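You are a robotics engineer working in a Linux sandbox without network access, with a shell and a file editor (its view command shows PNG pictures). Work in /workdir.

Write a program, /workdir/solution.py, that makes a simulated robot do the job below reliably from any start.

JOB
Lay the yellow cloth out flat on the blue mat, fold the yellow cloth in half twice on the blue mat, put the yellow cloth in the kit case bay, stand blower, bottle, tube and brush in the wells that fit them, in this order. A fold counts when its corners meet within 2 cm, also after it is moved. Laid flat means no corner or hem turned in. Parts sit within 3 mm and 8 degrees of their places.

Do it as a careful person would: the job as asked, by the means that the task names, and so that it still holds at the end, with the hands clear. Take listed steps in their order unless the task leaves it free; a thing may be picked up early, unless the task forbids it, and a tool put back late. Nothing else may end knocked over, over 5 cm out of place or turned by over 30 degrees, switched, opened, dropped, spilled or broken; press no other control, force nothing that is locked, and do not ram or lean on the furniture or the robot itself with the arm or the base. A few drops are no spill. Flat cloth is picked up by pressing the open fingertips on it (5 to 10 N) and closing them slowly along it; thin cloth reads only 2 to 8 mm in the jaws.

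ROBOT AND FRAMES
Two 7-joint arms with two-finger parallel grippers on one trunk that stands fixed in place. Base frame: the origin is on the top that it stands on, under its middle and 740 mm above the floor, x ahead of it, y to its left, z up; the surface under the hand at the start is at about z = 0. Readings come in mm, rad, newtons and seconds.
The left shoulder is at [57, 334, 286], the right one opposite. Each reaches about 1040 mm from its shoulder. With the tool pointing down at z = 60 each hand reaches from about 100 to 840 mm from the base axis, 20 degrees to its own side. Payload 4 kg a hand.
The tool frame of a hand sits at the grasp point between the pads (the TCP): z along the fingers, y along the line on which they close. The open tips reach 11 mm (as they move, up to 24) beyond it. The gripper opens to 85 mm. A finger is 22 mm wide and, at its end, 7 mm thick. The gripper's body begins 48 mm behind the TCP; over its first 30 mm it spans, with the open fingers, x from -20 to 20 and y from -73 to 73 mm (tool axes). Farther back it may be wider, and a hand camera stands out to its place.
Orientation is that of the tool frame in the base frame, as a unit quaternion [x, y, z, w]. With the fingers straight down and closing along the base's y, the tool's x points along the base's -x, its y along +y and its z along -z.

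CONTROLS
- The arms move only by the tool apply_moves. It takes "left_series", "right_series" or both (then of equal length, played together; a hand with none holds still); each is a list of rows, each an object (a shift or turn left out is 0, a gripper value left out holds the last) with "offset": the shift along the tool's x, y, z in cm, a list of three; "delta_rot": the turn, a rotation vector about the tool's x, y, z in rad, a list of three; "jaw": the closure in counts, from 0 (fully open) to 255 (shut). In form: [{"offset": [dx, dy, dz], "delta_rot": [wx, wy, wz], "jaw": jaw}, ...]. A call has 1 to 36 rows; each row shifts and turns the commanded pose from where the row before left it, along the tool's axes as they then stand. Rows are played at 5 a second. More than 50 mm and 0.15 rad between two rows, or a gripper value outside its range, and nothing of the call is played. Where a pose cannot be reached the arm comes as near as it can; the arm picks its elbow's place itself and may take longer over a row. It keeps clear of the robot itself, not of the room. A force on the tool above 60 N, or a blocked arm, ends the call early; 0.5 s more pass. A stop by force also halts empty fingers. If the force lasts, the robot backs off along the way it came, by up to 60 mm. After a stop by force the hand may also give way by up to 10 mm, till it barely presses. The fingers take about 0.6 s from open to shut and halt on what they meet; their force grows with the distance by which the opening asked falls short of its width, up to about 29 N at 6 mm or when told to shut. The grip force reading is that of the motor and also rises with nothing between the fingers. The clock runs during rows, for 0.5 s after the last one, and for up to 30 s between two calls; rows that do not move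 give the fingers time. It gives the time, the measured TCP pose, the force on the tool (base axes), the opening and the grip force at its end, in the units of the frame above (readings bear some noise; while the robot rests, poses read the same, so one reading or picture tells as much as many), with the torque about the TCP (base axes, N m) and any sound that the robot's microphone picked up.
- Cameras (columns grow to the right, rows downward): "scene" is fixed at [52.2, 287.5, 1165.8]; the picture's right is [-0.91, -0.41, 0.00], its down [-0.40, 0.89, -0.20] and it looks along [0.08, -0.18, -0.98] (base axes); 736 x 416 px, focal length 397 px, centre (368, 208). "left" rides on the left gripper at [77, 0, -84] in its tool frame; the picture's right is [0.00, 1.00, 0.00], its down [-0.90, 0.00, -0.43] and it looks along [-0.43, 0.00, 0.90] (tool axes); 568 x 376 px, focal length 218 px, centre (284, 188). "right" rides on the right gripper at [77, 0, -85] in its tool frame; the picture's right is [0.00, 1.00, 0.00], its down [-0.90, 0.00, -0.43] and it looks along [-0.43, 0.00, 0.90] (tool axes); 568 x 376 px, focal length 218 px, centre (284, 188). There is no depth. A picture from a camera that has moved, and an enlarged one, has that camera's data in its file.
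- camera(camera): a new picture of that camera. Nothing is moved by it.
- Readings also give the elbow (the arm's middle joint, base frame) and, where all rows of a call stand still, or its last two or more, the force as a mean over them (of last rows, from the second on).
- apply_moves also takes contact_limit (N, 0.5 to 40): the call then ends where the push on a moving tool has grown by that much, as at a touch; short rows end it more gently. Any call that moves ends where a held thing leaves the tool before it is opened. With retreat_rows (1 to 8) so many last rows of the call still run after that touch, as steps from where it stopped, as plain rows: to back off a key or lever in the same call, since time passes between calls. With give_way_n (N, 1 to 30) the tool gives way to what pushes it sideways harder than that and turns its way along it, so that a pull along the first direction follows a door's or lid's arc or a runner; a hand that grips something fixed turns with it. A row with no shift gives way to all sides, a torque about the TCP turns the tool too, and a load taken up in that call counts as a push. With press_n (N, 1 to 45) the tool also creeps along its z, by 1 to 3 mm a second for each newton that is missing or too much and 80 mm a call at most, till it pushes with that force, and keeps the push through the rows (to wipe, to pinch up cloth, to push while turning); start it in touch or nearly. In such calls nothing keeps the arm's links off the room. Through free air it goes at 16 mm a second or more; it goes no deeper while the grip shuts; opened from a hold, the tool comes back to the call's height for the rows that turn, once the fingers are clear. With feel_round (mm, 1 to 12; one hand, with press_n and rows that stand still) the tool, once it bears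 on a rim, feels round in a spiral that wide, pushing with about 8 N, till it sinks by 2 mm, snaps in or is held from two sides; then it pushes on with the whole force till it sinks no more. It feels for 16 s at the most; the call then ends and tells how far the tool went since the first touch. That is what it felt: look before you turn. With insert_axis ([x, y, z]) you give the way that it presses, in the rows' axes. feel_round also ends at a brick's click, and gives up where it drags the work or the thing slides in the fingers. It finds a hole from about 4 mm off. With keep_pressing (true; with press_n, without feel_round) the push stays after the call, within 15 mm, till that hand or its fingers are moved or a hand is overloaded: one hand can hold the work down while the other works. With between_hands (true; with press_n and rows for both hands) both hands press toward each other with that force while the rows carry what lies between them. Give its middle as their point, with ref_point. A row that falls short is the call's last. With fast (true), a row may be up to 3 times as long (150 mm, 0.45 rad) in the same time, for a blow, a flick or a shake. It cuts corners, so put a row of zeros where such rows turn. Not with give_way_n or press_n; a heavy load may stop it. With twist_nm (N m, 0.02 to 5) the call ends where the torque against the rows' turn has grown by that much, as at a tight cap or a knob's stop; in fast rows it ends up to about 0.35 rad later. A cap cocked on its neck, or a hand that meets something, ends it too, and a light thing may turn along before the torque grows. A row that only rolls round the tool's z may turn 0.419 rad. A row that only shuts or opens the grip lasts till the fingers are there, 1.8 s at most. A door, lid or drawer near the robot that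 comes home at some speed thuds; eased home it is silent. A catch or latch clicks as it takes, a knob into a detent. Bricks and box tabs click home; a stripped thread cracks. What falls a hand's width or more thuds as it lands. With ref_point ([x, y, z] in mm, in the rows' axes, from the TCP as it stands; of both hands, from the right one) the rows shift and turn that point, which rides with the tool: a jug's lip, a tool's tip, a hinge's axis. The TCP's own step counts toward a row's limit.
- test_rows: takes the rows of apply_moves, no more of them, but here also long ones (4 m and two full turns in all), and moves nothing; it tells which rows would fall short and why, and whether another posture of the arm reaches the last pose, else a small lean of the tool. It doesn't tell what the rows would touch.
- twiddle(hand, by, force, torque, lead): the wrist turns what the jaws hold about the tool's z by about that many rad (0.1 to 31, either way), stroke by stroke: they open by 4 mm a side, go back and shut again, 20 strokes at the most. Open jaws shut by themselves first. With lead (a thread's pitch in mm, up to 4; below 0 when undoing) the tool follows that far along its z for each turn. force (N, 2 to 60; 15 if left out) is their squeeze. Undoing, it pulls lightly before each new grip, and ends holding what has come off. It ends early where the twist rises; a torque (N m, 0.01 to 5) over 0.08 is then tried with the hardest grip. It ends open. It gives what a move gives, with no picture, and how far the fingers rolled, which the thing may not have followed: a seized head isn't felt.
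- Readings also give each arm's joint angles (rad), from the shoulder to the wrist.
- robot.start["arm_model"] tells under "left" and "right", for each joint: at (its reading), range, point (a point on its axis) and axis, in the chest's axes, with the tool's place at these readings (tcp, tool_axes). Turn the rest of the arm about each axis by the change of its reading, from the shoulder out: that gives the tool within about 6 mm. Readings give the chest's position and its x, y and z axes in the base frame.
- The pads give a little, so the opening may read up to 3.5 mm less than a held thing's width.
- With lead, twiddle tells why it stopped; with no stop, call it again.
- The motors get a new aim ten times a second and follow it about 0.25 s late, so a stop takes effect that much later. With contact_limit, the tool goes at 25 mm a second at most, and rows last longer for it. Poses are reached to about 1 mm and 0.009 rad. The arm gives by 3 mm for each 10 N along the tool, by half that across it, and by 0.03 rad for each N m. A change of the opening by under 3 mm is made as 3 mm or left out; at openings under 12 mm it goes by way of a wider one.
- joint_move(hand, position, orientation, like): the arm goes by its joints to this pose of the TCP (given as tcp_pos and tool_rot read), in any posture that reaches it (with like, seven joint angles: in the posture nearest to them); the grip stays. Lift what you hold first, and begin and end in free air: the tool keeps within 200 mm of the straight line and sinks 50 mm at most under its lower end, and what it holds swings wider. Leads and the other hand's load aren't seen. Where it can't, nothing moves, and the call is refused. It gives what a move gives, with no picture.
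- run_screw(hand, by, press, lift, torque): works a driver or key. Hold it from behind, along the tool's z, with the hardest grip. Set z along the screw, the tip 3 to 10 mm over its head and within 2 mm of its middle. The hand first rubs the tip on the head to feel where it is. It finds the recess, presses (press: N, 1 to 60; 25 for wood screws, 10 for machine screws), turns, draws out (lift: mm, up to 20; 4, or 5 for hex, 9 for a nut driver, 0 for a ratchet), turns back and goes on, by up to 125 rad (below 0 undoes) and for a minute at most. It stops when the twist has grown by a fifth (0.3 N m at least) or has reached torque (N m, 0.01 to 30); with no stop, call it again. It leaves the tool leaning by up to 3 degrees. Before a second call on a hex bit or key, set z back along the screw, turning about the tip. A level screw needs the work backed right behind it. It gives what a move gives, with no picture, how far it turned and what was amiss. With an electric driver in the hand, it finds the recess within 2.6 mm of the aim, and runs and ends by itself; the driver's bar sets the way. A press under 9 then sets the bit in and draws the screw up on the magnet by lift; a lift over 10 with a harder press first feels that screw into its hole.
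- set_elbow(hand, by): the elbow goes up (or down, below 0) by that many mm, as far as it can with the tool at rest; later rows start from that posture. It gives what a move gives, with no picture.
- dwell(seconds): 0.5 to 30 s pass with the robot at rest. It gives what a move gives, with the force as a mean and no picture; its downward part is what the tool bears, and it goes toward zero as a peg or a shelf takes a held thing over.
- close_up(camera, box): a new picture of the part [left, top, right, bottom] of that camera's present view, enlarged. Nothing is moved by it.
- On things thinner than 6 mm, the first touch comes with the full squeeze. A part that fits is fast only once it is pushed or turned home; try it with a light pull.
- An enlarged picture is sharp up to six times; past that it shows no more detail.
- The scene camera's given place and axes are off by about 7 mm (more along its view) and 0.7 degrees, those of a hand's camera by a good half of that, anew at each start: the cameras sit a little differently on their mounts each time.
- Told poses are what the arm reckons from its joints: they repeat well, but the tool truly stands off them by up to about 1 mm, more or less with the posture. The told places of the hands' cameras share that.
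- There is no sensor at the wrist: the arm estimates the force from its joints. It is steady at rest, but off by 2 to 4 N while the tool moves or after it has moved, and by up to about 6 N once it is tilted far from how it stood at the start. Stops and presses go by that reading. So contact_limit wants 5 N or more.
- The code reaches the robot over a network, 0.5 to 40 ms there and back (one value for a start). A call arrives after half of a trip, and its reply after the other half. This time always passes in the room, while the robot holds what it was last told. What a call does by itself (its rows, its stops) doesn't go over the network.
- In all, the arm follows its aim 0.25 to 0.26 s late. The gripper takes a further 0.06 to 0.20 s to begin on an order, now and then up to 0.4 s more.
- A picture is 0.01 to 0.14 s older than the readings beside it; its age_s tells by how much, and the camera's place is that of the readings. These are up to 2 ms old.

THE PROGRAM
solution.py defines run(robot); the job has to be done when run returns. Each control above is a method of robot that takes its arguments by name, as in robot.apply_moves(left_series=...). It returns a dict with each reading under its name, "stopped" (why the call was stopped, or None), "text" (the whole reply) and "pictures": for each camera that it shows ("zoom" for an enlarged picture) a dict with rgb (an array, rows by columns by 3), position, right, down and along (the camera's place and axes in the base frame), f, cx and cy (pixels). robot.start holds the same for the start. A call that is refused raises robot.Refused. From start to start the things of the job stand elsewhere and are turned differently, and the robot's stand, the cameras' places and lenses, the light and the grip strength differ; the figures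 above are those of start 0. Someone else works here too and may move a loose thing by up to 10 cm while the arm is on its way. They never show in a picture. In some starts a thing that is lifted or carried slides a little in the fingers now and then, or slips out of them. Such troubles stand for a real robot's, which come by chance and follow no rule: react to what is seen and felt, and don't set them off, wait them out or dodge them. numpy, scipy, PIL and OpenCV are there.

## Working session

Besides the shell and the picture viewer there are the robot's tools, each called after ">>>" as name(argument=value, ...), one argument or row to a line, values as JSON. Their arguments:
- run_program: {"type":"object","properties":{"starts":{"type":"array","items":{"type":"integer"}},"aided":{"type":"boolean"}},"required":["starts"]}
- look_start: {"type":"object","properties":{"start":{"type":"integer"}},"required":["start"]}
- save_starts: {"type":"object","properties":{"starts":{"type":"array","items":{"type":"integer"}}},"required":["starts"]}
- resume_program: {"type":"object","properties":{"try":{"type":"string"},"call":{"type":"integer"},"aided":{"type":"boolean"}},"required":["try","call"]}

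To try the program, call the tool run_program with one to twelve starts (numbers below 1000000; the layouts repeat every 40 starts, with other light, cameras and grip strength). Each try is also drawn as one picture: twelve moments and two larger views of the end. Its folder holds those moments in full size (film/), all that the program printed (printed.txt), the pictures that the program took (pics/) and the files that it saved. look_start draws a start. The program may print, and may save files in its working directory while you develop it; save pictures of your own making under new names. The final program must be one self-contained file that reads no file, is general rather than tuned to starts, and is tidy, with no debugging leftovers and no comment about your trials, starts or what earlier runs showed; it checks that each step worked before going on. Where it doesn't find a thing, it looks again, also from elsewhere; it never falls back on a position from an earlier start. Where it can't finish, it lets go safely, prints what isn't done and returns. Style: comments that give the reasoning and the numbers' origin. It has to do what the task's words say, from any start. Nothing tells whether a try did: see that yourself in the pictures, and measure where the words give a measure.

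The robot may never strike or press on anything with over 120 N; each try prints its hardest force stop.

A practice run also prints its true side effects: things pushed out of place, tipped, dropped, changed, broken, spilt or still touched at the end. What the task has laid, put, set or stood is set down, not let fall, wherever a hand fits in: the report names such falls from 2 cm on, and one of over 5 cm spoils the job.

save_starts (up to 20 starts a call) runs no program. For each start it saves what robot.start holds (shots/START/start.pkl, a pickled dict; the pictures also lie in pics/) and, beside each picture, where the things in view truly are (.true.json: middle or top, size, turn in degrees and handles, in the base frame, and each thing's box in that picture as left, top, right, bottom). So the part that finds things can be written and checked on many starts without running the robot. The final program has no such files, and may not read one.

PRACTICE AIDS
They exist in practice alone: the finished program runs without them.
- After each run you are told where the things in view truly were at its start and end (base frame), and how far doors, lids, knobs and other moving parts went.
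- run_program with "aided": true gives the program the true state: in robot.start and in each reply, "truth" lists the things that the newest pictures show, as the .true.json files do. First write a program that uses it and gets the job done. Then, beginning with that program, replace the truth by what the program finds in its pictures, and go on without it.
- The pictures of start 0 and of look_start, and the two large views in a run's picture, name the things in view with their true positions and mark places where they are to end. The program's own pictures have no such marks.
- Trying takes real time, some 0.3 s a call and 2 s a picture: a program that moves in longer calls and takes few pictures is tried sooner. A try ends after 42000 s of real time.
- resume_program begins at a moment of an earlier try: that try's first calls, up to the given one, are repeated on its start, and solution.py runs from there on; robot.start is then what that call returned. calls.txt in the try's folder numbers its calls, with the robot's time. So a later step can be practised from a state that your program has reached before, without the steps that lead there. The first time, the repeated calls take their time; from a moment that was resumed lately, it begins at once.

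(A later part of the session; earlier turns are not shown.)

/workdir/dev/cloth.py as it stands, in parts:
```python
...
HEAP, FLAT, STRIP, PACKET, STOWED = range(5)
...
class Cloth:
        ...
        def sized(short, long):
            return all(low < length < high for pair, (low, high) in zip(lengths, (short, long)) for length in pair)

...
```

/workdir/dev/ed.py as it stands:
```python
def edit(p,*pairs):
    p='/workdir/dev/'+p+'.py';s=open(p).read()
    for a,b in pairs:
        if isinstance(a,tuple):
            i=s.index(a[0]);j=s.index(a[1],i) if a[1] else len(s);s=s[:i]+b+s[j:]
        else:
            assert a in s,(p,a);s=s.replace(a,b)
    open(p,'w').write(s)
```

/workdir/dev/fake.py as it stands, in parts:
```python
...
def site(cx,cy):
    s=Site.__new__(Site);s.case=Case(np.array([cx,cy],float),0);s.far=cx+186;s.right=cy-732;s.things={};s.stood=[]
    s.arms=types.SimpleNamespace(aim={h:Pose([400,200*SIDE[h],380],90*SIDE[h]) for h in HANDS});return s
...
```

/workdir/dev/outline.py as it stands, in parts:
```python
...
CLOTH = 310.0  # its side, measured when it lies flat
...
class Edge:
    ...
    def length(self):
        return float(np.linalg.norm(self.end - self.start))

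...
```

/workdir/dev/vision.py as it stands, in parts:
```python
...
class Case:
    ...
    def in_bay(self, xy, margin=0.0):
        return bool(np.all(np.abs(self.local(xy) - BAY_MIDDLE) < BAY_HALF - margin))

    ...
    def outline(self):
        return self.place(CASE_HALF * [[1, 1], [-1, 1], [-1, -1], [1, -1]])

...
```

```bash
cd /workdir/dev; python3 - <<'EOF'
from ed import edit
edit('cloth',
("""        def sized(short, long):
            return all(low < length < high for pair, (low, high) in zip(lengths, (short, long)) for length in pair)

        # A fold whose corners miss by some mm leaves the cloth wider than its half by half of that.
        whole, half = (CLOTH - 17, CLOTH + 14), (CLOTH / 2 - 17, CLOTH / 2 + 11)
        packet = sized(half, half) and stray < 14
        stages = {STOWED: packet and self.site.case.in_bay(outline.line, -2), PACKET: packet and not self.site.case.in_bay(outline.middle),
                  STRIP: sized(half, whole) and stray < 14,
                  FLAT: sized(whole, whole) and stray < 14.5 and beyond < 4 and not outline.ears and outline.area > 0.96 * CLOTH ** 2}
""","""        def sized(*bounds):
            return stray < 14 and all(low < length < high for pair, (low, high) in zip(lengths, bounds) for length in pair)

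        # Corners that miss leave the cloth wider than its half by half of that, and two sides of unequal length.
        whole, half, quarter = (CLOTH - 17, CLOTH + 14), (CLOTH / 2 - 17, CLOTH / 2 + 8), (CLOTH / 2 - 17, CLOTH / 2 + 11)
        stages = {STOWED: sized(quarter, quarter) and self.site.case.in_bay(outline.line, -2),
                  PACKET: sized(quarter, quarter) and not self.site.case.in_bay(outline.middle),
                  STRIP: sized(half, whole) and np.ptp(lengths[1]) < 16,
                  FLAT: sized(whole, whole) and beyond < 4 and not outline.ears and outline.area > 0.96 * CLOTH ** 2}
"""))
EOF
cat parts.py
```

```text
# ---------------------------------------------------------------- handling the four things

# The TCP's height on a thing. The pads lie on its widest part, and at 30 degrees of tilt
# the fingertips end just above the case when it stands in its well.
GRIP_HEIGHT = {"blower": 54.0, "bottle": 52.0, "tube": 52.0, "brush": 55.0}
GRIP_WIDTH = {"blower": 49.0, "bottle": 30.0, "tube": 22.0, "brush": 16.0}
PLAY = 20.0       # by which the jaws open wider than a thing
SQUEEZE = 7.0     # by which they are told to shut narrower: this gives their full force
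LOW = 5.0         # a carried thing's foot over the mat
LEVELS = (LOW, CASE_TOP + 11, 92.0, 128.0)  # the others clear the case, the three low things and the blower
HOVER = 75.0      # above a grip, for a last look
PARKED = 140.0    # the band along the mat's right edge that the cloth never sweeps
WELL_YAW = -60.0  # the right hand then leans past the things that already stand in the row


@dataclass(frozen=True)
class Hold:
    """How a thing sits between the pads. They centre it and leave it three freedoms: the hand's
    tilt at which it is upright, the TCP's height on it, and how far its axis misses the TCP."""
    hand: str
    name: str
    tilt: float
    height: float
    miss: float

    def thing(self, pose):
        across, axis = (pose.axes @ np.insert(heading(angle), 1, 0) for angle in (self.tilt, self.tilt - 90))
        return Thing(self.name, pose.pos - self.height * axis + self.miss * across, axis)

    def standing_at(self, foot, yaw):
        pose = tilted(np.zeros(3), yaw, self.tilt)
        return pose.moved(foot - self.thing(pose).foot)


def grip_on(thing, hand, yaw, tilt):
    """The pose that takes a thing, standing or lying, with this yaw and tilt, and the hold that it gives."""
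    pose = unwound(hand, tilted(thing.point(GRIP_HEIGHT[thing.name] if thing.upright else 42), yaw, tilt))
    tips = (pose.pos[2] - tip_reach(GRIP_WIDTH[thing.name]) * np.cos(np.radians(tilt))
            - HALF_FINGER * abs(np.sin(np.radians(tilt))))
    pose = pose.raised(max(thing.rims[..., 2].min() + 1.5 - tips, 0))
    axis, foot = thing.axis @ pose.axes, (thing.foot - pose.pos) @ pose.axes
    upright = bearing(axis[[0, 2]]) + 90
    return pose, Hold(hand, thing.name, upright, -foot @ axis, foot[[0, 2]] @ heading(upright))


class Parts:
    """Moves the blower, the bottle, the tube and the brush."""

    def __init__(self, site):
        self.site, self.arms = site, site.arms
        self.cloth = None  # balls over the cloth while it lies on the mat
        self.hold, self.width, self.likeness = None, None, None  # with the opening and the agreement as gripped

    def locate(self):
        """Finds the things that aren't in their wells, from further places if need be."""
        site, views = self.site, []
        low, high = np.array([10.0, site.right]), np.array([site.far, site.case.outline()[:, 1].max() + 20])
        for y, reaches in ((230, (440, 380)), (270, (380, 470)), (450, (380, 380)), (600, (380, 440))):
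            site.travel(site.lookout(site.right + y, reaches))
            views += [site.eyes.look(hand) for hand in HANDS]
            found = {}
            for name in (name for name in WELLS if name not in site.stood):
                thing, score = find_thing(views, name, low, high, site.case.ground)
                if thing is not None:
                    spot = thing.point(40)[:2]
                    close = [site.eyes.look(view.camera, thing.box(35)) for view in views[-2:] if view.shows(thing.point(40))]
                    thing, score = find_thing(close, name, spot - 60, spot + 60, site.case.ground)
                found[name] = (thing, score)
            log('locate', {n: (t and R0(t.foot), t and bool(t.upright), round(s, 2), t and miss(t)) for n, (t, s) in found.items()})
            site.things.update({name: thing for name, (thing, score) in found.items() if score > 0.45})
            missing = [name for name, (_, score) in found.items() if score <= 0.45]
            if not missing:
                return
        raise Trouble(f"the {missing[0]} wasn't found")

    def gap(self, hand, pose, opening, name):
        """The room round the hand; its fingertips may come close to the mat."""
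        middles, radii = hand_balls(pose, opening)
        return min(self.site.clearance((middles, radii), but=name), np.min((middles[:, 2] - radii)[radii > 6]) + 5)

    def grips(self, name, hands, toward, tilts):
        """The grips that keep clear of everything else, those first that have most room and turn least."""
        thing, grips = self.site.things[name], []
        if thing.upright:  # under 30 degrees the blower's nozzle would meet the gripper's body
            angles = itertools.product(range(0, 360, 15), [tilt for tilt in tilts if tilt >= 30 or name != "blower"])
        else:  # a quarter turn about the closing line is to stand it up
            angles = [(bearing(thing.axis) + 180 * (tilt < 0), tilt) for tilt in (45, 52, -22, -32, -45)]
        for (yaw, tilt), hand in itertools.product(angles, hands):
            pose, hold = grip_on(thing, hand, yaw, tilt)
            way = [pose.raised(z) for z in (0, 25, 50, HOVER)]
            if in_reach(hand, way[0]) and in_reach(hand, way[-1]):
                room = min(self.gap(hand, step, GRIP_WIDTH[name] + PLAY, name) for step in way)
                if room > 3:
                    cost = abs(pose.yaw - toward) / 25 + abs(tilt) / 5 + 8 * (hand == "left") - min(room, 22)
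                    grips.append((cost, pose, hold))
        return [grip[1:] for grip in sorted(grips, key=lambda grip: grip[0])]

    def room(self, thing):
        """The room round a thing in this place."""
        room = self.site.clearance(thing.balls, but=thing.name)
        return room if self.cloth is None else min(room, gap_between(thing.balls, self.cloth) + 9)

    def carrying_way(self, hold, start, foot, yaw):
        """Poses that take the held thing from the pose start to stand with its foot at this point. It is
        carried as low as it can be, by a detour if need be, so that a slip does least harm."""
        end, first_tilt = hold.standing_at(foot, yaw), start.lean @ heading(start.yaw)
        least_room = min(9, self.room(hold.thing(start)) - 2)

        def carried(station, level):
            pose = tilted(at_height(station, 0), *station[2:])
            return pose.raised(level - hold.thing(pose).rims[..., 2].min())

        def free(pose):
            thing = hold.thing(pose)
            return (in_reach(hold.hand, pose) and self.room(thing) > least_room
                    and thing.rims[..., 2].min() > self.site.case.ground(thing.foot)
                    and self.gap(hold.hand, pose, GRIP_WIDTH[hold.name], hold.name) > 3)

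        def levels_along(stations, below):
            levels = []
            for station in stations:
                levels.append(next((level for level in LEVELS if level < below and free(carried(station, level))), None))
                if levels[-1] is None:
                    return None
            return ndimage.maximum_filter1d(levels, 3)

        first, last, best, height = start.pos[:2], end.pos[:2], None, np.inf
        vias = [first + share * (last - first) + aside * left_of(unit(last - first))
                for aside in (0, 50, -50, 100, -100, 160, -160) for share in (0.5, 0.2, 0.8)]
        vias = [via for via in vias if 40 < via[0] < self.site.far - 20 and via[1] > self.site.right + 20]
        # A lying thing is turned upright where it lies or, for want of room there, where it arrives.
        tilts = [hold.tilt] if hold.thing(start).upright else [hold.tilt, first_tilt]
        for via, tilt in itertools.product(vias, tilts) if free(end) else ():
            turns = np.array([(*first, start.yaw, first_tilt), (*first, start.yaw, tilt), (*via, (start.yaw + yaw) / 2, tilt),
                              (*last, yaw, tilt), (*last, yaw, hold.tilt)])
            stations = [station for old, new in zip(turns, turns[1:])  # 22 mm or 10 degrees apart
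                        for station in np.linspace(old, new, int(np.ceil(np.max(np.abs(new - old) / (22, 22, 10, 10)))), endpoint=False)]
            levels = levels_along([*stations, turns[-1]], height)
            if levels is not None:
                best, height = [*map(carried, [*stations, turns[-1]], levels), end], levels.max()
                if height <= max(foot[2], LOW):
                    break
        return best

    @staticmethod
    def stand_by(hand, point):
        """A pose in which the idle hand is out of the way of the other one at this point. For the wells,
        the left upper arm has to lean away from the right wrist."""
        if hand == "left" and point[1] > 150:
            return tilted([190, 650, 390], 150, 15)
        return tilted([430, np.clip(point[1] + 330 * SIDE[hand], -520, 500), 390], 90 * SIDE[hand], 25)

    def pick(self, name, pose, hold):
        """Takes a last look from above the grip, since the thing may have been moved, and grips it."""
        site, hand, thing = self.site, hold.hand, self.site.things[name]
        site.travel({hand: pose.raised(HOVER), OTHER[hand]: self.stand_by(OTHER[hand], thing.foot)}, GRIP_WIDTH[name] + PLAY)
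        views, z = [site.eyes.look(hand, thing.box(20))], site.case.ground(thing.point(40))
        if thing.upright:
            seen, score = refine(views, lambda x: standing(name, x, z), thing.foot[:2], [3.0, 3.0])
        else:
            seen, score = refine(views, lambda x: lying(name, x[:2], x[2], z),
                                 [*thing.point(40)[:2], bearing(thing.axis)], [3.0, 3.0, 6.0])
        shift = seen.point(hold.height) - thing.point(hold.height)
        log('pick', name, hand, round(pose.yaw), round(hold.tilt), R0(shift, 1), round(score, 2), miss(seen))
        if score < 0.45 or np.linalg.norm(shift) > 10:
            raise Trouble(f"the {name} is no longer where it was")
        pose = pose.moved(shift)
        self.arms.go(Step({hand: pose.raised(15)}, speed=90), Step({hand: pose}, speed=45), Step(rows=1))
        self.arms.go(Step(jaws={hand: GRIP_WIDTH[name] - SQUEEZE}, rows=4), Step(rows=2))
        log('grip', self.arms.width(hand), self.arms.readings[hand + '_finger_force'])
        self.hold, self.width = hold, self.arms.width(hand)
        self.check_grip()
        self.likeness = agreement(self.view_of_hold(), hold.thing(self.arms.pose(hand)), BY_CASE)

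    def check_grip(self):
        """Empty jaws reach the opening asked, and they close in on a thing that is slipping out."""
        hold, width = self.hold, self.arms.width(self.hold.hand)
        if not -SQUEEZE + 1 < width - GRIP_WIDTH[hold.name] < 6 or width < self.width - 2.5:
            self.hold = None
            raise Trouble(f"the {hold.name} isn't in the hand")

    def carry(self, foot, yaw):
        hand = self.hold.hand
        way = self.carrying_way(self.hold, self.arms.aim[hand], foot, yaw)
        if way is None:
            raise Trouble(f"no clear way was found for the {self.hold.name}")
        if SIDE[hand] * (foot[1] - way[0].pos[1]) < 0:  # the idle hand makes room first
            self.arms.go(Step({OTHER[hand]: self.stand_by(OTHER[hand], foot)}))
        self.arms.settle(Step({hand: way[0]}, speed=50), *(Step({hand: pose}, speed=80) for pose in way[1:]))
        self.check_grip()

    def view_of_hold(self):
        hand = self.hold.hand
        return self.site.eyes.look(hand, self.hold.thing(self.arms.pose(hand)).box(10))

    def look_at_hold(self):
        """Measures the hold anew if the hand's camera no longer sees the thing as it was gripped.
        Returns by how far its foot has shifted sideways."""
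        hold, pose, view = self.hold, self.arms.pose(self.hold.hand), self.view_of_hold()
        likeness = agreement(view, hold.thing(pose), BY_CASE)
        log('hold', round(self.likeness, 2), round(likeness, 2), 'true', true_hold(hold, pose))
        if DEBUG: dump_hold([view], hold, pose)
        if likeness > 0.65 * self.likeness:  # the fingers' shade alone takes up to a quarter
            return 0.0

        def fitted(turn):
            return refine([view], lambda x: Hold(hold.hand, hold.name, *x).thing(pose), [hold.tilt + turn, hold.height, hold.miss],
                          [4.0, 2.0, 2.0], result=lambda x: Hold(hold.hand, hold.name, *x), around_too=BY_CASE)

        new, score = max(map(fitted, (0, 14, -14, 30, -30)), key=lambda result: result[1])
        log('HOLD CHANGED', R0([new.tilt - hold.tilt, new.height - hold.height, new.miss - hold.miss], 1), round(score, 2), true_hold(new, pose))
        if score < 0.5 * self.likeness:
            self.hold = None
            raise Trouble(f"the {hold.name} has slid out of the grip")
        self.hold, self.likeness = new, score
        return np.linalg.norm((new.thing(pose).foot - hold.thing(pose).foot)[:2])

    def release(self):
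        hold, pose = self.hold, self.arms.aim[self.hold.hand]
        self.hold = None
        self.arms.settle(Step(jaws={hold.hand: GRIP_WIDTH[hold.name] + 14}, rows=4), Step(rows=1),
                         Step({hold.hand: pose.raised(25)}, speed=60), Step({hold.hand: pose.raised(HOVER)}, speed=120))

    def lower(self, foot, speed, limit=7):
        """Lowers the held thing's foot to this point, or till it meets something. Returns the height that it got to."""
        hand = self.hold.hand
        self.arms.move(Step({hand: self.hold.standing_at(foot, self.arms.aim[hand].yaw)}, speed=speed), contact_limit=limit)
        self.check_grip()
        return self.hold.thing(self.arms.pose(hand)).foot[2]

    def set_down(self, spot, yaw):
        """Stands the held thing on the mat."""
        hand, name = self.hold.hand, self.hold.name
        self.carry(at_height(spot, LOW), yaw)
        if self.look_at_hold():
            self.arms.go(*(Step({hand: self.hold.standing_at(at_height(spot, z), yaw)}, speed=40) for z in (15, 8)))
        self.lower(at_height(spot, -1.5), 15)
        self.release()
        view = self.site.eyes.look(hand, standing(name, spot).box(20))
        self.site.things[name], score = refine([view], lambda x: standing(name, x), spot, [2.0, 2.0])
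        log('stands', name, R0(self.site.things[name].foot[:2] - spot, 1), round(score, 2), miss(self.site.things[name]))
        if score < 0.45 or np.linalg.norm(self.site.things[name].foot[:2] - spot) > 8:
            raise Trouble(f"the {name} doesn't stand where it was set down")

    @staticmethod
    def blocks(spot, thing):
        """Whether something at this spot is in the way of the hand that leans over a fallen thing's top."""
        return not thing.upright and np.linalg.norm(spot[:2] - thing.point(100)[:2]) < 110

    def parking(self, hold, start):
        """A free spot that this hold reaches, and the yaw there. While the cloth needs the mat, that is in the band
        along its right edge, though any spot will do for standing up what has fallen. Later it is in the open."""
        site, options = self.site, []
        best, width = (95 if self.cloth else 240), (112 if self.cloth and hold.thing(start).upright else 400)
        for spot in grid((160, site.right + 47), (site.far - 44, site.right + width), 16.0).reshape(-1, 2):
            room = self.room(standing(hold.name, spot))
            if room > 25 and not any(self.blocks(spot, thing) for thing in site.things.values() if thing.name != hold.name):
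                # Next to the right shoulder it would be hard to take again.
                cost = (np.linalg.norm(spot - start.pos[:2]) / 10 + abs(spot[1] - site.right - best) / 3 - min(room, 45)
                        + max(290 - spot[0], 0) / 2)
                options += [(cost + abs(turn) / 8, spot, start.yaw + turn) for turn in range(-180, 181, 30)]

        def fits(spot, yaw):
            pose = hold.standing_at(at_height(spot, 0), yaw)
            return (in_reach(hold.hand, pose) and in_reach(hold.hand, pose.raised(HOVER))
                    and min(self.gap(hold.hand, pose.raised(z), GRIP_WIDTH[hold.name] + PLAY, hold.name) for z in (0, 40)) > 10)

        places = (option[1:] for option in sorted(options, key=lambda option: option[0]) if fits(*option[1:]))
        return next(((spot, yaw) for spot, yaw in itertools.islice(places, 4)
                     if self.carrying_way(hold, start, at_height(spot, LOW), yaw)), None)

    def can_go(self, pose, hold):
        return self.site.way_to({hold.hand: pose, OTHER[hold.hand]: self.stand_by(OTHER[hold.hand], pose.pos)}) is not None

    def park(self, name):
        """Stands a thing aside or, if the hands can't get at it, one that blocks it."""
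        things = self.site.things
        blocking = [other for other in things if other != name and other not in self.site.stood and self.blocks(things[other].foot, things[name])]
        for each in [name] + blocking:
            for pose, hold in self.grips(each, HANDS, -90, (15, 30, 40))[:16]:
                place = self.parking(hold, pose)
                if place and self.can_go(pose, hold):
                    self.pick(each, pose, hold)
                    self.set_down(*place)
                    return
        raise Trouble(f"no way was found to move the {name}")

    def recover(self):
        """After a step that failed: sets down what is still held, aside or else on the spot, and frees the hands."""
        def aside():
            place = self.parking(self.hold, self.arms.aim[self.hold.hand])
            if place:
                self.set_down(*place)

        def on_the_spot():
            self.lower(at_height(self.hold.thing(self.arms.aim[self.hold.hand]).foot, -2), 25)
            self.release()

        for way in (self.check_grip, aside, on_the_spot):
            try:
                if self.hold is not None:
                    way()
            except Trouble as trouble:
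                print("While letting go:", trouble)
        self.hold = None
        self.site.withdraw()

    def clear_mat(self, outline):
        """Stands the things that the cloth would sweep over aside: first the blower, which needs most room."""
        spots = grid(outline.line.min(axis=0), outline.line.max(axis=0) + 20, 20.0).reshape(-1, 2)
        middles = at_height(spots[outline.covers(spots)], 25)
        self.cloth = (middles, np.full(len(middles), 30.0))  # a heap is up to 55 high
        self.locate()
        troubles = 0
        for _ in range(12):
            in_the_way = [thing for thing in self.site.things.values() if thing.rims[..., 1].max() > self.site.right + PARKED]
            if not in_the_way or troubles > 5:
                break
            in_the_way.sort(key=lambda thing: (thing.name != "blower", thing.foot[1]))
            try:
                self.park(in_the_way[troubles % len(in_the_way)].name)
            except Trouble as trouble:
                print("Trying again:", trouble)
                troubles += 1
                self.recover()
                self.locate()
        self.cloth = None

    def before_well(self, hold):
        """A point over the bay from which the hand's camera sees the well beside the held thing, and the yaw
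        at which the hand has most room from there down into the well. None if it has no reach or room."""
        case, options = self.site.case, []
        well = case.well(hold.name)
        for yaw, way in itertools.product(WELL_YAW + np.arange(-28, 29, 7), (0, -20, -40)):
            point = at_height(well + 60 * heading(case.turn + way), LEVELS[1])
            feet = [point, (point + at_height(well, point[2])) / 2] + [at_height(well, z) for z in (point[2], 20, CASE_FLOOR)]
            poses = [hold.standing_at(foot, yaw) for foot in feet]
            if in_reach(hold.hand, poses[0]) and in_reach(hold.hand, poses[-1]):
                room = min(gap_between(hand_balls(pose, GRIP_WIDTH[hold.name] + 14), balls)
                           for pose in poses for balls in self.site.others(hold.name))
                if room > 4:
                    options.append((abs(yaw - WELL_YAW) / 7 - way / 20 - min(room, 12), point, yaw))
        return min(options, key=lambda option: option[0])[1:] if options else None

    def well_grip(self, name):
        """A grip with which the right hand can take a standing thing to its well; None if there is none."""
        for tilt in (30, 36) if name == "blower" else (14, 20, 26, 31):
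            place = self.before_well(Hold("right", name, tilt, GRIP_HEIGHT[name], 0))
            for pose, hold in self.grips(name, ["right"], WELL_YAW, [tilt])[:2] if place else ():
                way = self.carrying_way(hold, pose, *place)
                down = [hold.standing_at(at_height(self.site.case.well(name), z), place[1]) for z in (LEVELS[1], CASE_FLOOR)]
                start = {"left": self.stand_by("left", place[0]), "right": pose.raised(CRUISE)}
                if way and self.can_go(pose, hold) and self.arms.can_follow([start, *({"right": step} for step in way[::5] + down)]):
                    return pose, hold
        return None

    def insert(self):
        """Carries the held thing to its well, measures both, and lowers it to the well's floor."""
        site, hand, name = self.site, self.hold.hand, self.hold.name
        for _ in range(3):
            place = self.before_well(self.hold)
            if place is None:
                raise Trouble(f"the {name}'s well is out of reach")
            self.carry(*place)
            guess = site.case.well(name)
            well = measure_well(site.eyes.look(hand, box_round(guess, WELLS[name][1] + 14, CASE_TOP, CASE_TOP)), guess, WELLS[name][1])
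            if well is not None:
                break
            site.follow_case(site.eyes.look("left"))
        else:
            raise Trouble(f"the {name}'s well wasn't found")
        site.move_case(fit_case(site.case, {name: well}))
        log('well', name, R0(well - guess, 1), 'true', true_well(name, well))
        if self.look_at_hold() > 3:
            raise Trouble(f"the {name} has turned in the grip")
        self.arms.go(*(Step({hand: self.hold.standing_at(at_height(well, z), place[1])}, speed=60) for z in (LEVELS[1], CASE_TOP + 6)))
        if DEBUG: SPY.peek(); log('above', miss(standing(name, well, CASE_TOP + 5)))
        self.enter(well)
        foot = self.hold.thing(self.arms.pose(hand)).foot
        self.lower(at_height(foot, CASE_FLOOR - 1), 20, 14)
        log('seated', R0(self.hold.thing(self.arms.pose(hand)).foot - at_height(well, 0), 1), R0(self.arms.force(hand)))
        self.release()
        site.move_case(fit_case(site.case, {name: foot[:2]}))
        if not in_well(site.eyes.look(hand, standing(name, foot).box(20)), name, foot[:2]):
            raise Trouble(f"the {name} doesn't stand in its well")

    def enter(self, well):
        """Brings the held thing's foot past the well's rim. A touch on the chamfer stops the arm too, and feeling
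        round with a thing that is already in would drag the case, so a second, plain push comes first."""
        hand = self.hold.hand
        for limit in (7, 6):
            z = self.lower(at_height(well, CASE_TOP - 9), 12, limit)
            log('entered', round(z), R0(self.arms.force(hand)))
            if z < CASE_TOP - 4:
                return
        down = -UP @ self.arms.aim[hand].axes
        self.arms.move(Step({hand: self.arms.aim[hand]}, rows=5), press_n=8, feel_round=5, insert_axis=down.tolist())
        self.check_grip()
        if self.hold.thing(self.arms.pose(hand)).foot[2] > CASE_TOP - 4:
            self.arms.go(Step({hand: self.arms.aim[hand].raised(20)}, speed=60))
            raise Trouble(f"the {self.hold.name} didn't go into its well")

    def seen_in_well(self, name):
        """Looks at the case from the other side: a thing that slipped may have landed in its well."""
        site = self.site
        site.travel({"left": site.over_case(), "right": self.stand_by("right", site.case.centre - (0, 150))})
        site.follow_case(site.eyes.look("left"))
        return in_well(site.eyes.look("left", standing(name, site.case.well(name)).box(20)), name, site.case.well(name))

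    def stand(self, name):
        """Stands a thing in its well. One that has fallen, or that the right hand can't take, is first parked."""
        for _ in range(6):
            try:
                grip = self.well_grip(name) if self.site.things[name].upright else None
                if grip is None:
                    self.park(name)
                    continue
                self.pick(name, *grip)
                self.insert()
                break
            except Trouble as trouble:
                print("Trying again:", trouble)
                self.recover()
                if self.seen_in_well(name):
                    break
                self.locate()
        else:
            raise Trouble(f"the {name} couldn't be stood in its well")
        self.site.stood.append(name)
        self.site.move_case(self.site.case)
        if DEBUG: SPY.peek(); log('STOOD', name, miss(self.site.things[name]))
```

```bash
cd /workdir/dev; sed -n 135,462p vision.py; cat hang.py
```

```text
WELLS = {"blower": (-80.0, 20.2), "bottle": (-14.5, 15.7), "tube": (39.0, 11.7), "brush": (85.0, 8.7)}  # y, radius


@dataclass(frozen=True, eq=False)
class Case:
    centre: np.ndarray
    turn: float

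    @property
    def axes(self):
        return np.array([heading(self.turn), heading(self.turn + 90)])

    def place(self, local):
        return self.centre + np.asarray(local) @ self.axes

    def local(self, xy):
        return (np.asarray(xy)[..., :2] - self.centre) @ self.axes.T

    def well(self, name):
        return self.place([STRIP_MIDDLE[0], WELLS[name][0]])

    def in_bay(self, xy, margin=0.0):
        return bool(np.all(np.abs(self.local(xy) - BAY_MIDDLE) < BAY_HALF - margin))

    def ground(self, xy):
        """The height of what a thing rests on there: the mat, the folded cloth in the bay, or the case's top."""
        if self.in_bay(xy):
            return CASE_FLOOR + 5
        return CASE_TOP if np.all(np.abs(self.local(xy)) < CASE_HALF) else 0.0

    def outline(self):
        return self.place(CASE_HALF * [[1, 1], [-1, 1], [-1, -1], [1, -1]])

    def strip_box(self, margin=25.0):
        return at_height(self.place(STRIP_MIDDLE + (STRIP_HALF + margin) * [[1, 1], [-1, 1], [-1, -1], [1, -1]]),
                         CASE_TOP)


def match_case(view, turns=range(-60, 61, 4)):
    """The case, to a few mm, by matching its pale strip with the four dark wells; and the match (0 to 1)."""
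    pitch, reach = 3.0, 135.0
    points = grid((-60, -400), (660, 720), pitch)
    plan = view.sample(view.whiteness, at_height(points, CASE_TOP))
    best = (None, 0.0)
    for turn in turns:
        local = Case(np.zeros(2), turn).local(grid((-reach, -reach), (reach + 1, reach + 1), pitch))
        pale = np.all(np.abs(local) < STRIP_HALF, axis=-1)
        for y, radius in WELLS.values():
            pale &= np.linalg.norm(local - [0, y], axis=-1) > radius
        used = np.all(np.abs(local) < STRIP_HALF + [25, 5], axis=-1).astype(np.float32)
        pattern = used * (pale - pale.sum() / used.sum()).astype(np.float32)
        total, squares, product = (cv2.matchTemplate(image, kernel, cv2.TM_CCORR)
                                   for image, kernel in ((plan, used), (plan ** 2, used), (plan, pattern)))
        spread = np.maximum(squares - total ** 2 / used.sum(), 100.0 * used.sum())  # a floor of 10 grey levels
        scores = product / np.sqrt(spread * np.sum(pattern ** 2))
        peak = np.unravel_index(np.argmax(scores), scores.shape)
        if scores[peak] > best[1]:
            best = (Case(points[peak] + reach - STRIP_MIDDLE[0] * heading(turn), turn), float(scores[peak]))
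    return best


def measure_well(view, guess, radius):
    """The middle of an empty well near guess, from its rim; None if most of the rim doesn't show."""
    rays = heading(np.arange(0, 360, 7.5)).T
    centre = np.array(guess, float)
    for play in (8.0, 3.5):
        radii = np.arange(radius + play, radius - play, -0.1)
        points = at_height(centre + rays[:, None] * radii[:, None], RIM_Z)
        profiles = ndimage.gaussian_filter1d(view.sample(view.whiteness, points), 3, axis=1)
        level = np.percentile(profiles[:, 0], 75)
        rim = []
        for ray, profile, seen in zip(rays, profiles, view.shows(points).all(axis=1)):
            # Coming from the pale top, the rim is the steepest place of the first clear fall.
            fallen = np.flatnonzero(profile < 0.75 * profile[0])
            if seen and profile[0] > 0.7 * level and len(fallen):
                near = slice(max(fallen[0] - 10, 0), fallen[0] + 10)
                rim.append(centre + ray * radii[near][np.argmin(np.gradient(profile)[near])])
        if len(rim) < len(rays) / 2:
            return None
        fit = least_squares(lambda c: np.linalg.norm(rim - c[:2], axis=1) - c[2], [*centre, radius],
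                            loss="cauchy", f_scale=0.3)
        centre = fit.x[:2]
    round_enough = np.sum(np.abs(fit.fun) < 0.7) > 0.6 * len(rays) and abs(fit.x[2] - radius) < 1.2 + 0.04 * radius
    return centre if round_enough else None


def measure_wells(view, case, names=WELLS):
    found = {name: measure_well(view, case.well(name), WELLS[name][1]) for name in names}
    return {name: centre for name, centre in found.items() if centre is not None}


def fit_case(case, wells):
    """The case moved onto the measured wells; one well alone leaves its turn as it was."""
    def misfit(x):
        trial = Case(x[:2], x[2])
        return np.concatenate([trial.well(name) - centre for name, centre in wells.items()]
                              + [[0.05 * (x[2] - case.turn)]])
    x = least_squares(misfit, [*case.centre, case.turn]).x
    return Case(x[:2], x[2])


def mat_border(view, axis):
    """Points where the blue ends at the mat's white border: its far edge (axis 0) or right edge (axis 1)."""
    out, across = (np.arange(300.0, 800.0, 0.5), np.arange(-300.0, 200.0, 20.0)) if axis == 0 else \
                  (np.arange(-150.0, -650.0, -0.5), np.arange(150.0, 470.0, 15.0))
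    points = np.stack(np.meshgrid(out, across), axis=-1)[..., ::1 - 2 * axis]
    blue, white = (view.sample(layer, at_height(points, 0)) for layer in (view.colours["blue"], view.whiteness))
    seen, border = view.shows(at_height(points, 0)), []
    for line in range(len(across)):
        # The mat's edge has 15 mm of blue before it and something brighter right behind it.
        solid = np.flatnonzero(ndimage.minimum_filter1d(blue[line], 30, origin=14) > 0.5)
        if len(solid) and solid[-1] + 14 < len(out) and seen[line, solid[-1] + 14]:
            near = slice(solid[-1] - 8, solid[-1] + 14)
            low, high = white[line, near].min(), white[line, near].max()
            if high > 1.4 * low:
                border.append(points[line, near][np.argmax(white[line, near] > (low + high) / 2)])
    return np.reshape(border, (-1, 2))


def calibrate(eyes, views, case):
    """Corrects the cameras so that all views agree on the wells and on the mat's two free edges.
    Returns the case and the mat's far x and right y."""
    # The stated errors of place (mm) and axes (rad) hold back what the views don't settle.
    doubt = np.array([4.0] * 3 + [0.007] * 3)
    borders = [[mat_border(view, axis) for axis in (0, 1)] for view in views]
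    edges = []
    for axis in (0, 1):
        # Things that stand before an edge give stray points; the edge is where most points agree.
        places = np.concatenate([pair[axis][:, axis] for pair in borders])
        backing = np.sum(np.abs(places[:, None] - places) < 6, axis=1)
        if backing.max(initial=0) < 8:
            raise Trouble("the edges of the blue mat weren't found")
        edges.append(places[np.argmax(backing)])
    sightings = []
    for view, pair in zip(views, borders):
        rough, match = match_case(view, [case.turn + more for more in (-2, 0, 2)])
        wells = measure_wells(view, rough) if match > 0.5 else {}
        pair = [pair[axis][np.abs(pair[axis][:, axis] - edges[axis]) < 14] for axis in (0, 1)]
        sightings.append((view, list(wells), view.project(at_height(np.reshape(list(wells.values()), (-1, 2)), RIM_Z)),
                          [view.project(at_height(border, 0)) for border in pair]))
    for hand in HANDS:
        if not any(view.camera == hand and len(names) >= 3 for view, names, _, _ in sightings):
            raise Trouble(f"the {hand} camera didn't find the wells")

    def misfit(x):
        mounts, trial = dict(zip(HANDS, x[:12].reshape(2, 6) * doubt)), Case(x[12:14], x[14])
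        normals, errors = Case(np.zeros(2), x[17]).axes, [x[:12]]
        for old, names, wells, borders in sightings:
            view = View(old.camera, old.picture, mounts[old.camera])
            # Weighted so that a well counts as 0.7 mm off (the arm's own error), a whole edge as 1 mm.
            truly = np.reshape([trial.well(name) for name in names], (-1, 2))
            errors.append((view.on_plane(wells, RIM_Z) - truly).ravel() / 0.7)
            errors += [(view.on_plane(borders[axis], 0) @ normals[axis] - x[15 + axis]) / 3.0 for axis in (0, 1)]
        return np.concatenate(errors)

    start = np.concatenate([np.zeros(12), case.centre, [case.turn], edges, [0.0]])
    x = least_squares(misfit, least_squares(misfit, start).x, loss="cauchy", f_scale=1.5).x
    eyes.mounts = dict(zip(HANDS, x[:12].reshape(2, 6) * doubt))
    return Case(x[12:14], x[14]), x[15], x[16]


# ---------------------------------------------------------------- blower, bottle, tube and brush

# Each is a stack of cones, measured in side views: (lower z, radius, upper z, radius, colour).
SHAPES = {
    "blower": [(0, 19, 24, 19, "red"), (24, 19, 33, 23, "red"), (33, 23, 46, 25, "red"), (46, 25, 58, 22.5, "red"),
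               (58, 22.5, 68, 17, "red"), (68, 17, 75, 7, "red"), (75, 6, 84, 4.5, "dark"), (84, 3, 116, 1.8, "dark")],
    "bottle": [(0, 15, 57, 15, "pale"), (57, 15, 60, 12.5, "pale"), (60, 9, 80, 9, "cap")],
    "tube": [(0, 11, 66, 11, "green"), (66, 12, 80, 12, "pale")],
    "brush": [(0, 8, 46, 8, "orange"), (46, 6.5, 54, 6.5, "pale"), (54, 5.5, 66, 6.5, "dark"), (66, 6.5, 74, 4, "dark")],
}
RING = heading(np.arange(0, 360, 15)).T
BY_CASE = ("dark", "pale")  # the colours that surround a thing at the case


@dataclass(frozen=True, eq=False)
class Thing:
    name: str
    foot: np.ndarray
    axis: np.ndarray

    @property
    def height(self):
        return SHAPES[self.name][-1][2]

    @property
    def radius(self):
        return max(cone[1] for cone in SHAPES[self.name])

    @property
    def upright(self):
        return self.axis[2] > np.cos(np.radians(20))

    def point(self, height):
        return self.foot + height * self.axis

    @cached_property
    def rims(self):
        """Points round the lower and upper end of each of its cones."""
        across = unit(np.cross(self.axis, [0.6, 0.48, 0.64]))  # any direction off its axis will do
        ring = RING @ [across, np.cross(self.axis, across)]
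        return np.array([np.vstack([self.point(z0) + r0 * ring, self.point(z1) + r1 * ring])
                         for z0, r0, z1, r1, _ in SHAPES[self.name]])

    @cached_property
    def balls(self):
        """Balls that fill it, and points on its rims."""
        heights = np.arange(4.0, self.height, 8.0)
        profile = np.reshape([cone[:4] for cone in SHAPES[self.name]], (-1, 2)).T
        radii = np.minimum(np.interp(heights, *profile), np.minimum(heights, self.height - heights))
        rims = self.rims[:, ::3].reshape(-1, 3)
        return np.vstack([self.foot + heights[:, None] * self.axis, rims]), np.append(radii, np.zeros(len(rims)))

    def box(self, margin):
        middle = self.point(self.height / 2)
        half = self.radius + margin + np.abs(self.axis[:2]) * self.height / 2
        return box_round(middle, half, self.foot[2] - 10, self.point(self.height)[2] + 10)


def standing(name, xy, z=0.0):
    return Thing(name, at_height(xy, z), UP)


def lying(name, middle, pointing, z=0.0):
    """A thing on its side. The blower's bulb lifts its axis: 6 mm over the 46 from its foot."""
    slope = 6 / 46 if name == "blower" else 0.0
    axis = unit(at_height(heading(pointing), slope))
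    return Thing(name, at_height(middle - 40 * axis[:2], z + SHAPES[name][0][1]), axis)


def agreement(view, thing, around_too=("dark",)):
    """How well the thing, drawn into the view, covers its colours and no more: up to 1. Some colours
    may be found around it too: fingers and shadows are dark, and the wells' strip is pale."""
    cones, outlines = SHAPES[thing.name], view.project(thing.rims) - 0.5
    eye = (view.position - thing.foot) @ thing.axis
    far_first = sorted(range(len(cones)), key=lambda i: -abs((cones[i][0] + cones[i][2]) / 2 - eye))
    rim = int(np.clip(3.0 * view.f / np.linalg.norm(thing.point(40) - view.position), 2, 12))  # 3 mm
    low = np.maximum(outlines.min(axis=(0, 1)).astype(int) - rim, 0)
    high = np.minimum(outlines.max(axis=(0, 1)).astype(int) + rim + 2, view.size)
    if np.any(high - low < 2 * rim + 2):
        return 0.0
    drawn = np.zeros((high - low)[::-1], np.uint8)
    colours = list(dict.fromkeys(cone[4] for cone in cones))
    for i in far_first:
        hull = cv2.convexHull(np.round((outlines[i] - low) * 16).astype(np.int32))
        cv2.fillConvexPoly(drawn, hull, 1 + colours.index(cones[i][4]), shift=4)
    window = np.s_[low[1]:high[1], low[0]:high[0]]
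    score = 0.0
    for label, colour in enumerate(colours, 1):
        mask, part = view.colours[colour][window], drawn == label
        around = (cv2.dilate(part.astype(np.uint8), np.ones((2 * rim + 1,) * 2, np.uint8)) > 0) & (drawn == 0)
        spill = mask[around].mean() if around.any() and colour not in around_too else 0.0
        if colour == "green" and np.sum(mask & part) > 0.15 * part.sum():  # the tube wears a white label
            mask = mask | view.colours["pale"][window]
        score += np.sum(mask & part) - spill * part.sum()
    area = cv2.contourArea(cv2.convexHull(outlines.reshape(-1, 2).astype(np.float32)))
    return score / max(np.count_nonzero(drawn), 0.7 * area, 1.0)


def refine(views, make, start, steps, rounds=5, result=None, around_too=("dark",)):
    """Climbs from start, with steps that halve each round, to the x whose thing make(x) the views
    agree with best. Returns that thing, or result(x), and the agreement."""
    def score(x):
        thing = make(x)
        return sum(agreement(view, thing, around_too) for view in views) / len(views)
    x, best = np.array(start, float), score(np.array(start, float))
    for halving in range(rounds):
        moves = np.vstack([np.diag(steps), -np.diag(steps)]) / 2 ** halving
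        for _ in range(8):
            scores = [score(x + move) for move in moves]
            if max(scores) <= best:
                break
            x, best = x + moves[np.argmax(scores)], max(scores)
    return (result or make)(x), best


def in_well(view, name, well):
    """Whether the view shows the thing in its well. A free fit would slide off onto the pale strip, so only
    the well's own place is tried. The bottle is as pale as that strip, but it hides the dark hole."""
    places = grid(well - 2, well + 3, 2.0).reshape(-1, 2)
    hole = view.sample(view.colours["dark"], at_height(well + WELLS[name][1] / 2 * RING[None], CASE_TOP))
    return hole.mean() < 0.7 and max(agreement(view, standing(name, place, CASE_FLOOR), BY_CASE) for place in places) > 0.6


def candidates(view, name, low, high):
    """Places inside the rectangle at which the view has a patch of the thing's telling colours."""
    marks = {"blower": [("red", 42)], "bottle": [("pale", 35), ("cap", 72)],
             "tube": [("green", 30), ("pale", 76)], "brush": [("orange", 28)]}[name]
    places = []
    for colour, z in marks:
        inside = np.zeros(view.size[::-1], np.uint8)
        rectangle = grid(low, np.add(high, 1), 20.0).reshape(-1, 2)
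        seen = rectangle[view.shows(at_height(rectangle, z))]
        if len(seen) < 3:
            continue
        cv2.fillConvexPoly(inside, cv2.convexHull(view.project(at_height(seen, z)).astype(np.int32)), 1)
        _, _, stats, middles = cv2.connectedComponentsWithStats(view.colours[colour] * inside)
        spots = view.on_plane(middles[1:] + 0.5, z)
        depth = (at_height(spots, z) - view.position) @ view.axes[:, 2]
        areas = stats[1:, cv2.CC_STAT_AREA] * (depth / view.f) ** 2  # mm2
        places += [spots[i] for i in np.argsort(-areas) if 40 < areas[i] < 9000][:4]
    return places


def find_thing(views, name, low, high, ground):
    """The thing, standing or fallen, inside the rectangle, and how well the two best views agree with it."""
    def rated(thing):
        scores = sorted(agreement(view, thing) for view in views if view.shows(thing.point(40)))
        return (float(np.mean(scores[-2:])) if scores else 0.0), thing

    def best_of(trials, make, steps):
        results = []
        for x in sorted(trials, key=lambda x: -rated(make(x))[0])[:3]:
            showing = [view for view in views if view.shows(make(x).point(40))]
            if showing:
                results.append(rated(refine(showing, make, x, steps, rounds=4)[0]))
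        return max(results, key=lambda result: result[0], default=(0.0, None))

    places = [place for view in views for place in candidates(view, name, low, high)]
    score, thing = best_of(places, lambda x: standing(name, x, ground(x)), [6.0, 6.0])
    if score < 0.7:
        trials = [(*place, pointing) for place in places for pointing in range(0, 360, 45)]
        fallen = best_of(trials, lambda x: lying(name, x[:2], x[2], ground(x)), [10.0, 10.0, 20.0])
        if fallen[0] > score + 0.05:
            score, thing = fallen
    return thing, score


# ---------------------------------------------------------------- the hanging cloth


def turned(points, angle):
    """Points turned about the upright through the origin."""
    return np.asarray(points) @ Rotation.from_euler("z", angle, degrees=True).as_matrix().T


@dataclass(frozen=True, eq=False)
class Tip:
    """A corner or a fold's end that juts out of the hanging cloth. seen is about the number of views
    whose outlines bend there; facing is the bearing in which it juts."""
    point: np.ndarray
    seen: float
    facing: float

    @property
    def distance(self):
        return float(np.linalg.norm(self.point))

    @property
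    def promise(self):
        """A tip about one side's length from the grip lies on a hem near the next corner. One that
        juts out far hangs alone; near the axis two corners often hang together like a shut book."""
        return min(self.seen, 5) + np.linalg.norm(self.point[:2]) / 25 - abs(self.distance - 290) / 22


class Drape:
    """The hanging cloth, from side views at several turns of the holding hand. Its points count
    from the grip, and stand as they do at yaw 0."""
    LOW, HIGH = np.array([-150.0, -450.0]), np.array([150.0, -110.0])  # of the upright plane that a view is drawn on

    def __init__(self, grip, views):
        self.eye, self.across, self.outside, self.bends = {}, {}, {}, {}
        for yaw, view in views.items():
            self.eye[yaw] = turned(view.position - grip, -yaw)
            self.across[yaw] = unit(np.cross(UP, self.eye[yaw]))
            plane = grip + turned(self.from_plane(yaw, grid(self.LOW, self.HIGH, 1.0)), yaw)
            mask, line = largest_patch(view.sample(view.colours["deep yellow"], plane))
            self.outside[yaw] = ndimage.distance_transform_edt(view.shows(plane) & ~mask)
            # The outline also bends where the picture's border cuts it.
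            bends, inside = line[sharp_bends(line)], ndimage.binary_erosion(view.shows(plane), iterations=12)
            self.bends[yaw] = self.LOW + bends[inside[tuple(bends.astype(int).T)]]

    def from_plane(self, yaw, spots):
        return spots[..., :1] * self.across[yaw] + spots[..., 1:] * UP

    def on_plane(self, yaw, points):
        eye = self.eye[yaw]
        rays, normal = points - eye, unit(eye * [1, 1, 0])
        return (eye - rays * (eye @ normal) / (rays @ normal)[..., None]) @ np.array([self.across[yaw], UP]).T

    def misses(self, points):
        """In how many views these points lie off the cloth; 4 mm are allowed for its swaying."""
        gaps = [ndimage.map_coordinates(outside, (self.on_plane(yaw, points) - self.LOW).T, order=1, mode="nearest")
                for yaw, outside in self.outside.items()]
        return np.clip((np.array(gaps) - 4) / 8, 0, 1).sum(axis=0)

    def facing(self, point):
        """Away from the cloth that hangs just above this point."""
        near = grid((-36, -36), (37, 37), 3.0).reshape(-1, 2)
        near = near[np.linalg.norm(near, axis=1) < 36]
        weights = np.exp(-2 * self.misses(point + at_height(near, 20)))
        return bearing(-weights @ near)

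    @cached_property
    def tips(self):
        """Each bend of an outline is followed along its line of sight to where most other views bend too."""
        found = []
        for yaw, bends in self.bends.items():
            for spot in self.from_plane(yaw, bends):
                points = spot + np.arange(-90, 91, 2)[:, None] * unit(spot - self.eye[yaw])
                seen = sum(np.exp(-(cdist(self.on_plane(other, points), self.bends[other]).min(axis=1) / 9) ** 2)
                           for other in self.bends if len(self.bends[other])) - self.misses(points)
                found.append((seen.max(), points[np.argmax(seen)]))
        tips = []
        for seen, point in sorted(found, key=lambda pair: -pair[0]):
            if seen > 1.5 and all(np.linalg.norm(point - tip.point) > 25 for tip in tips):
                tips.append(Tip(point, float(seen), self.facing(point)))
        return tips
```

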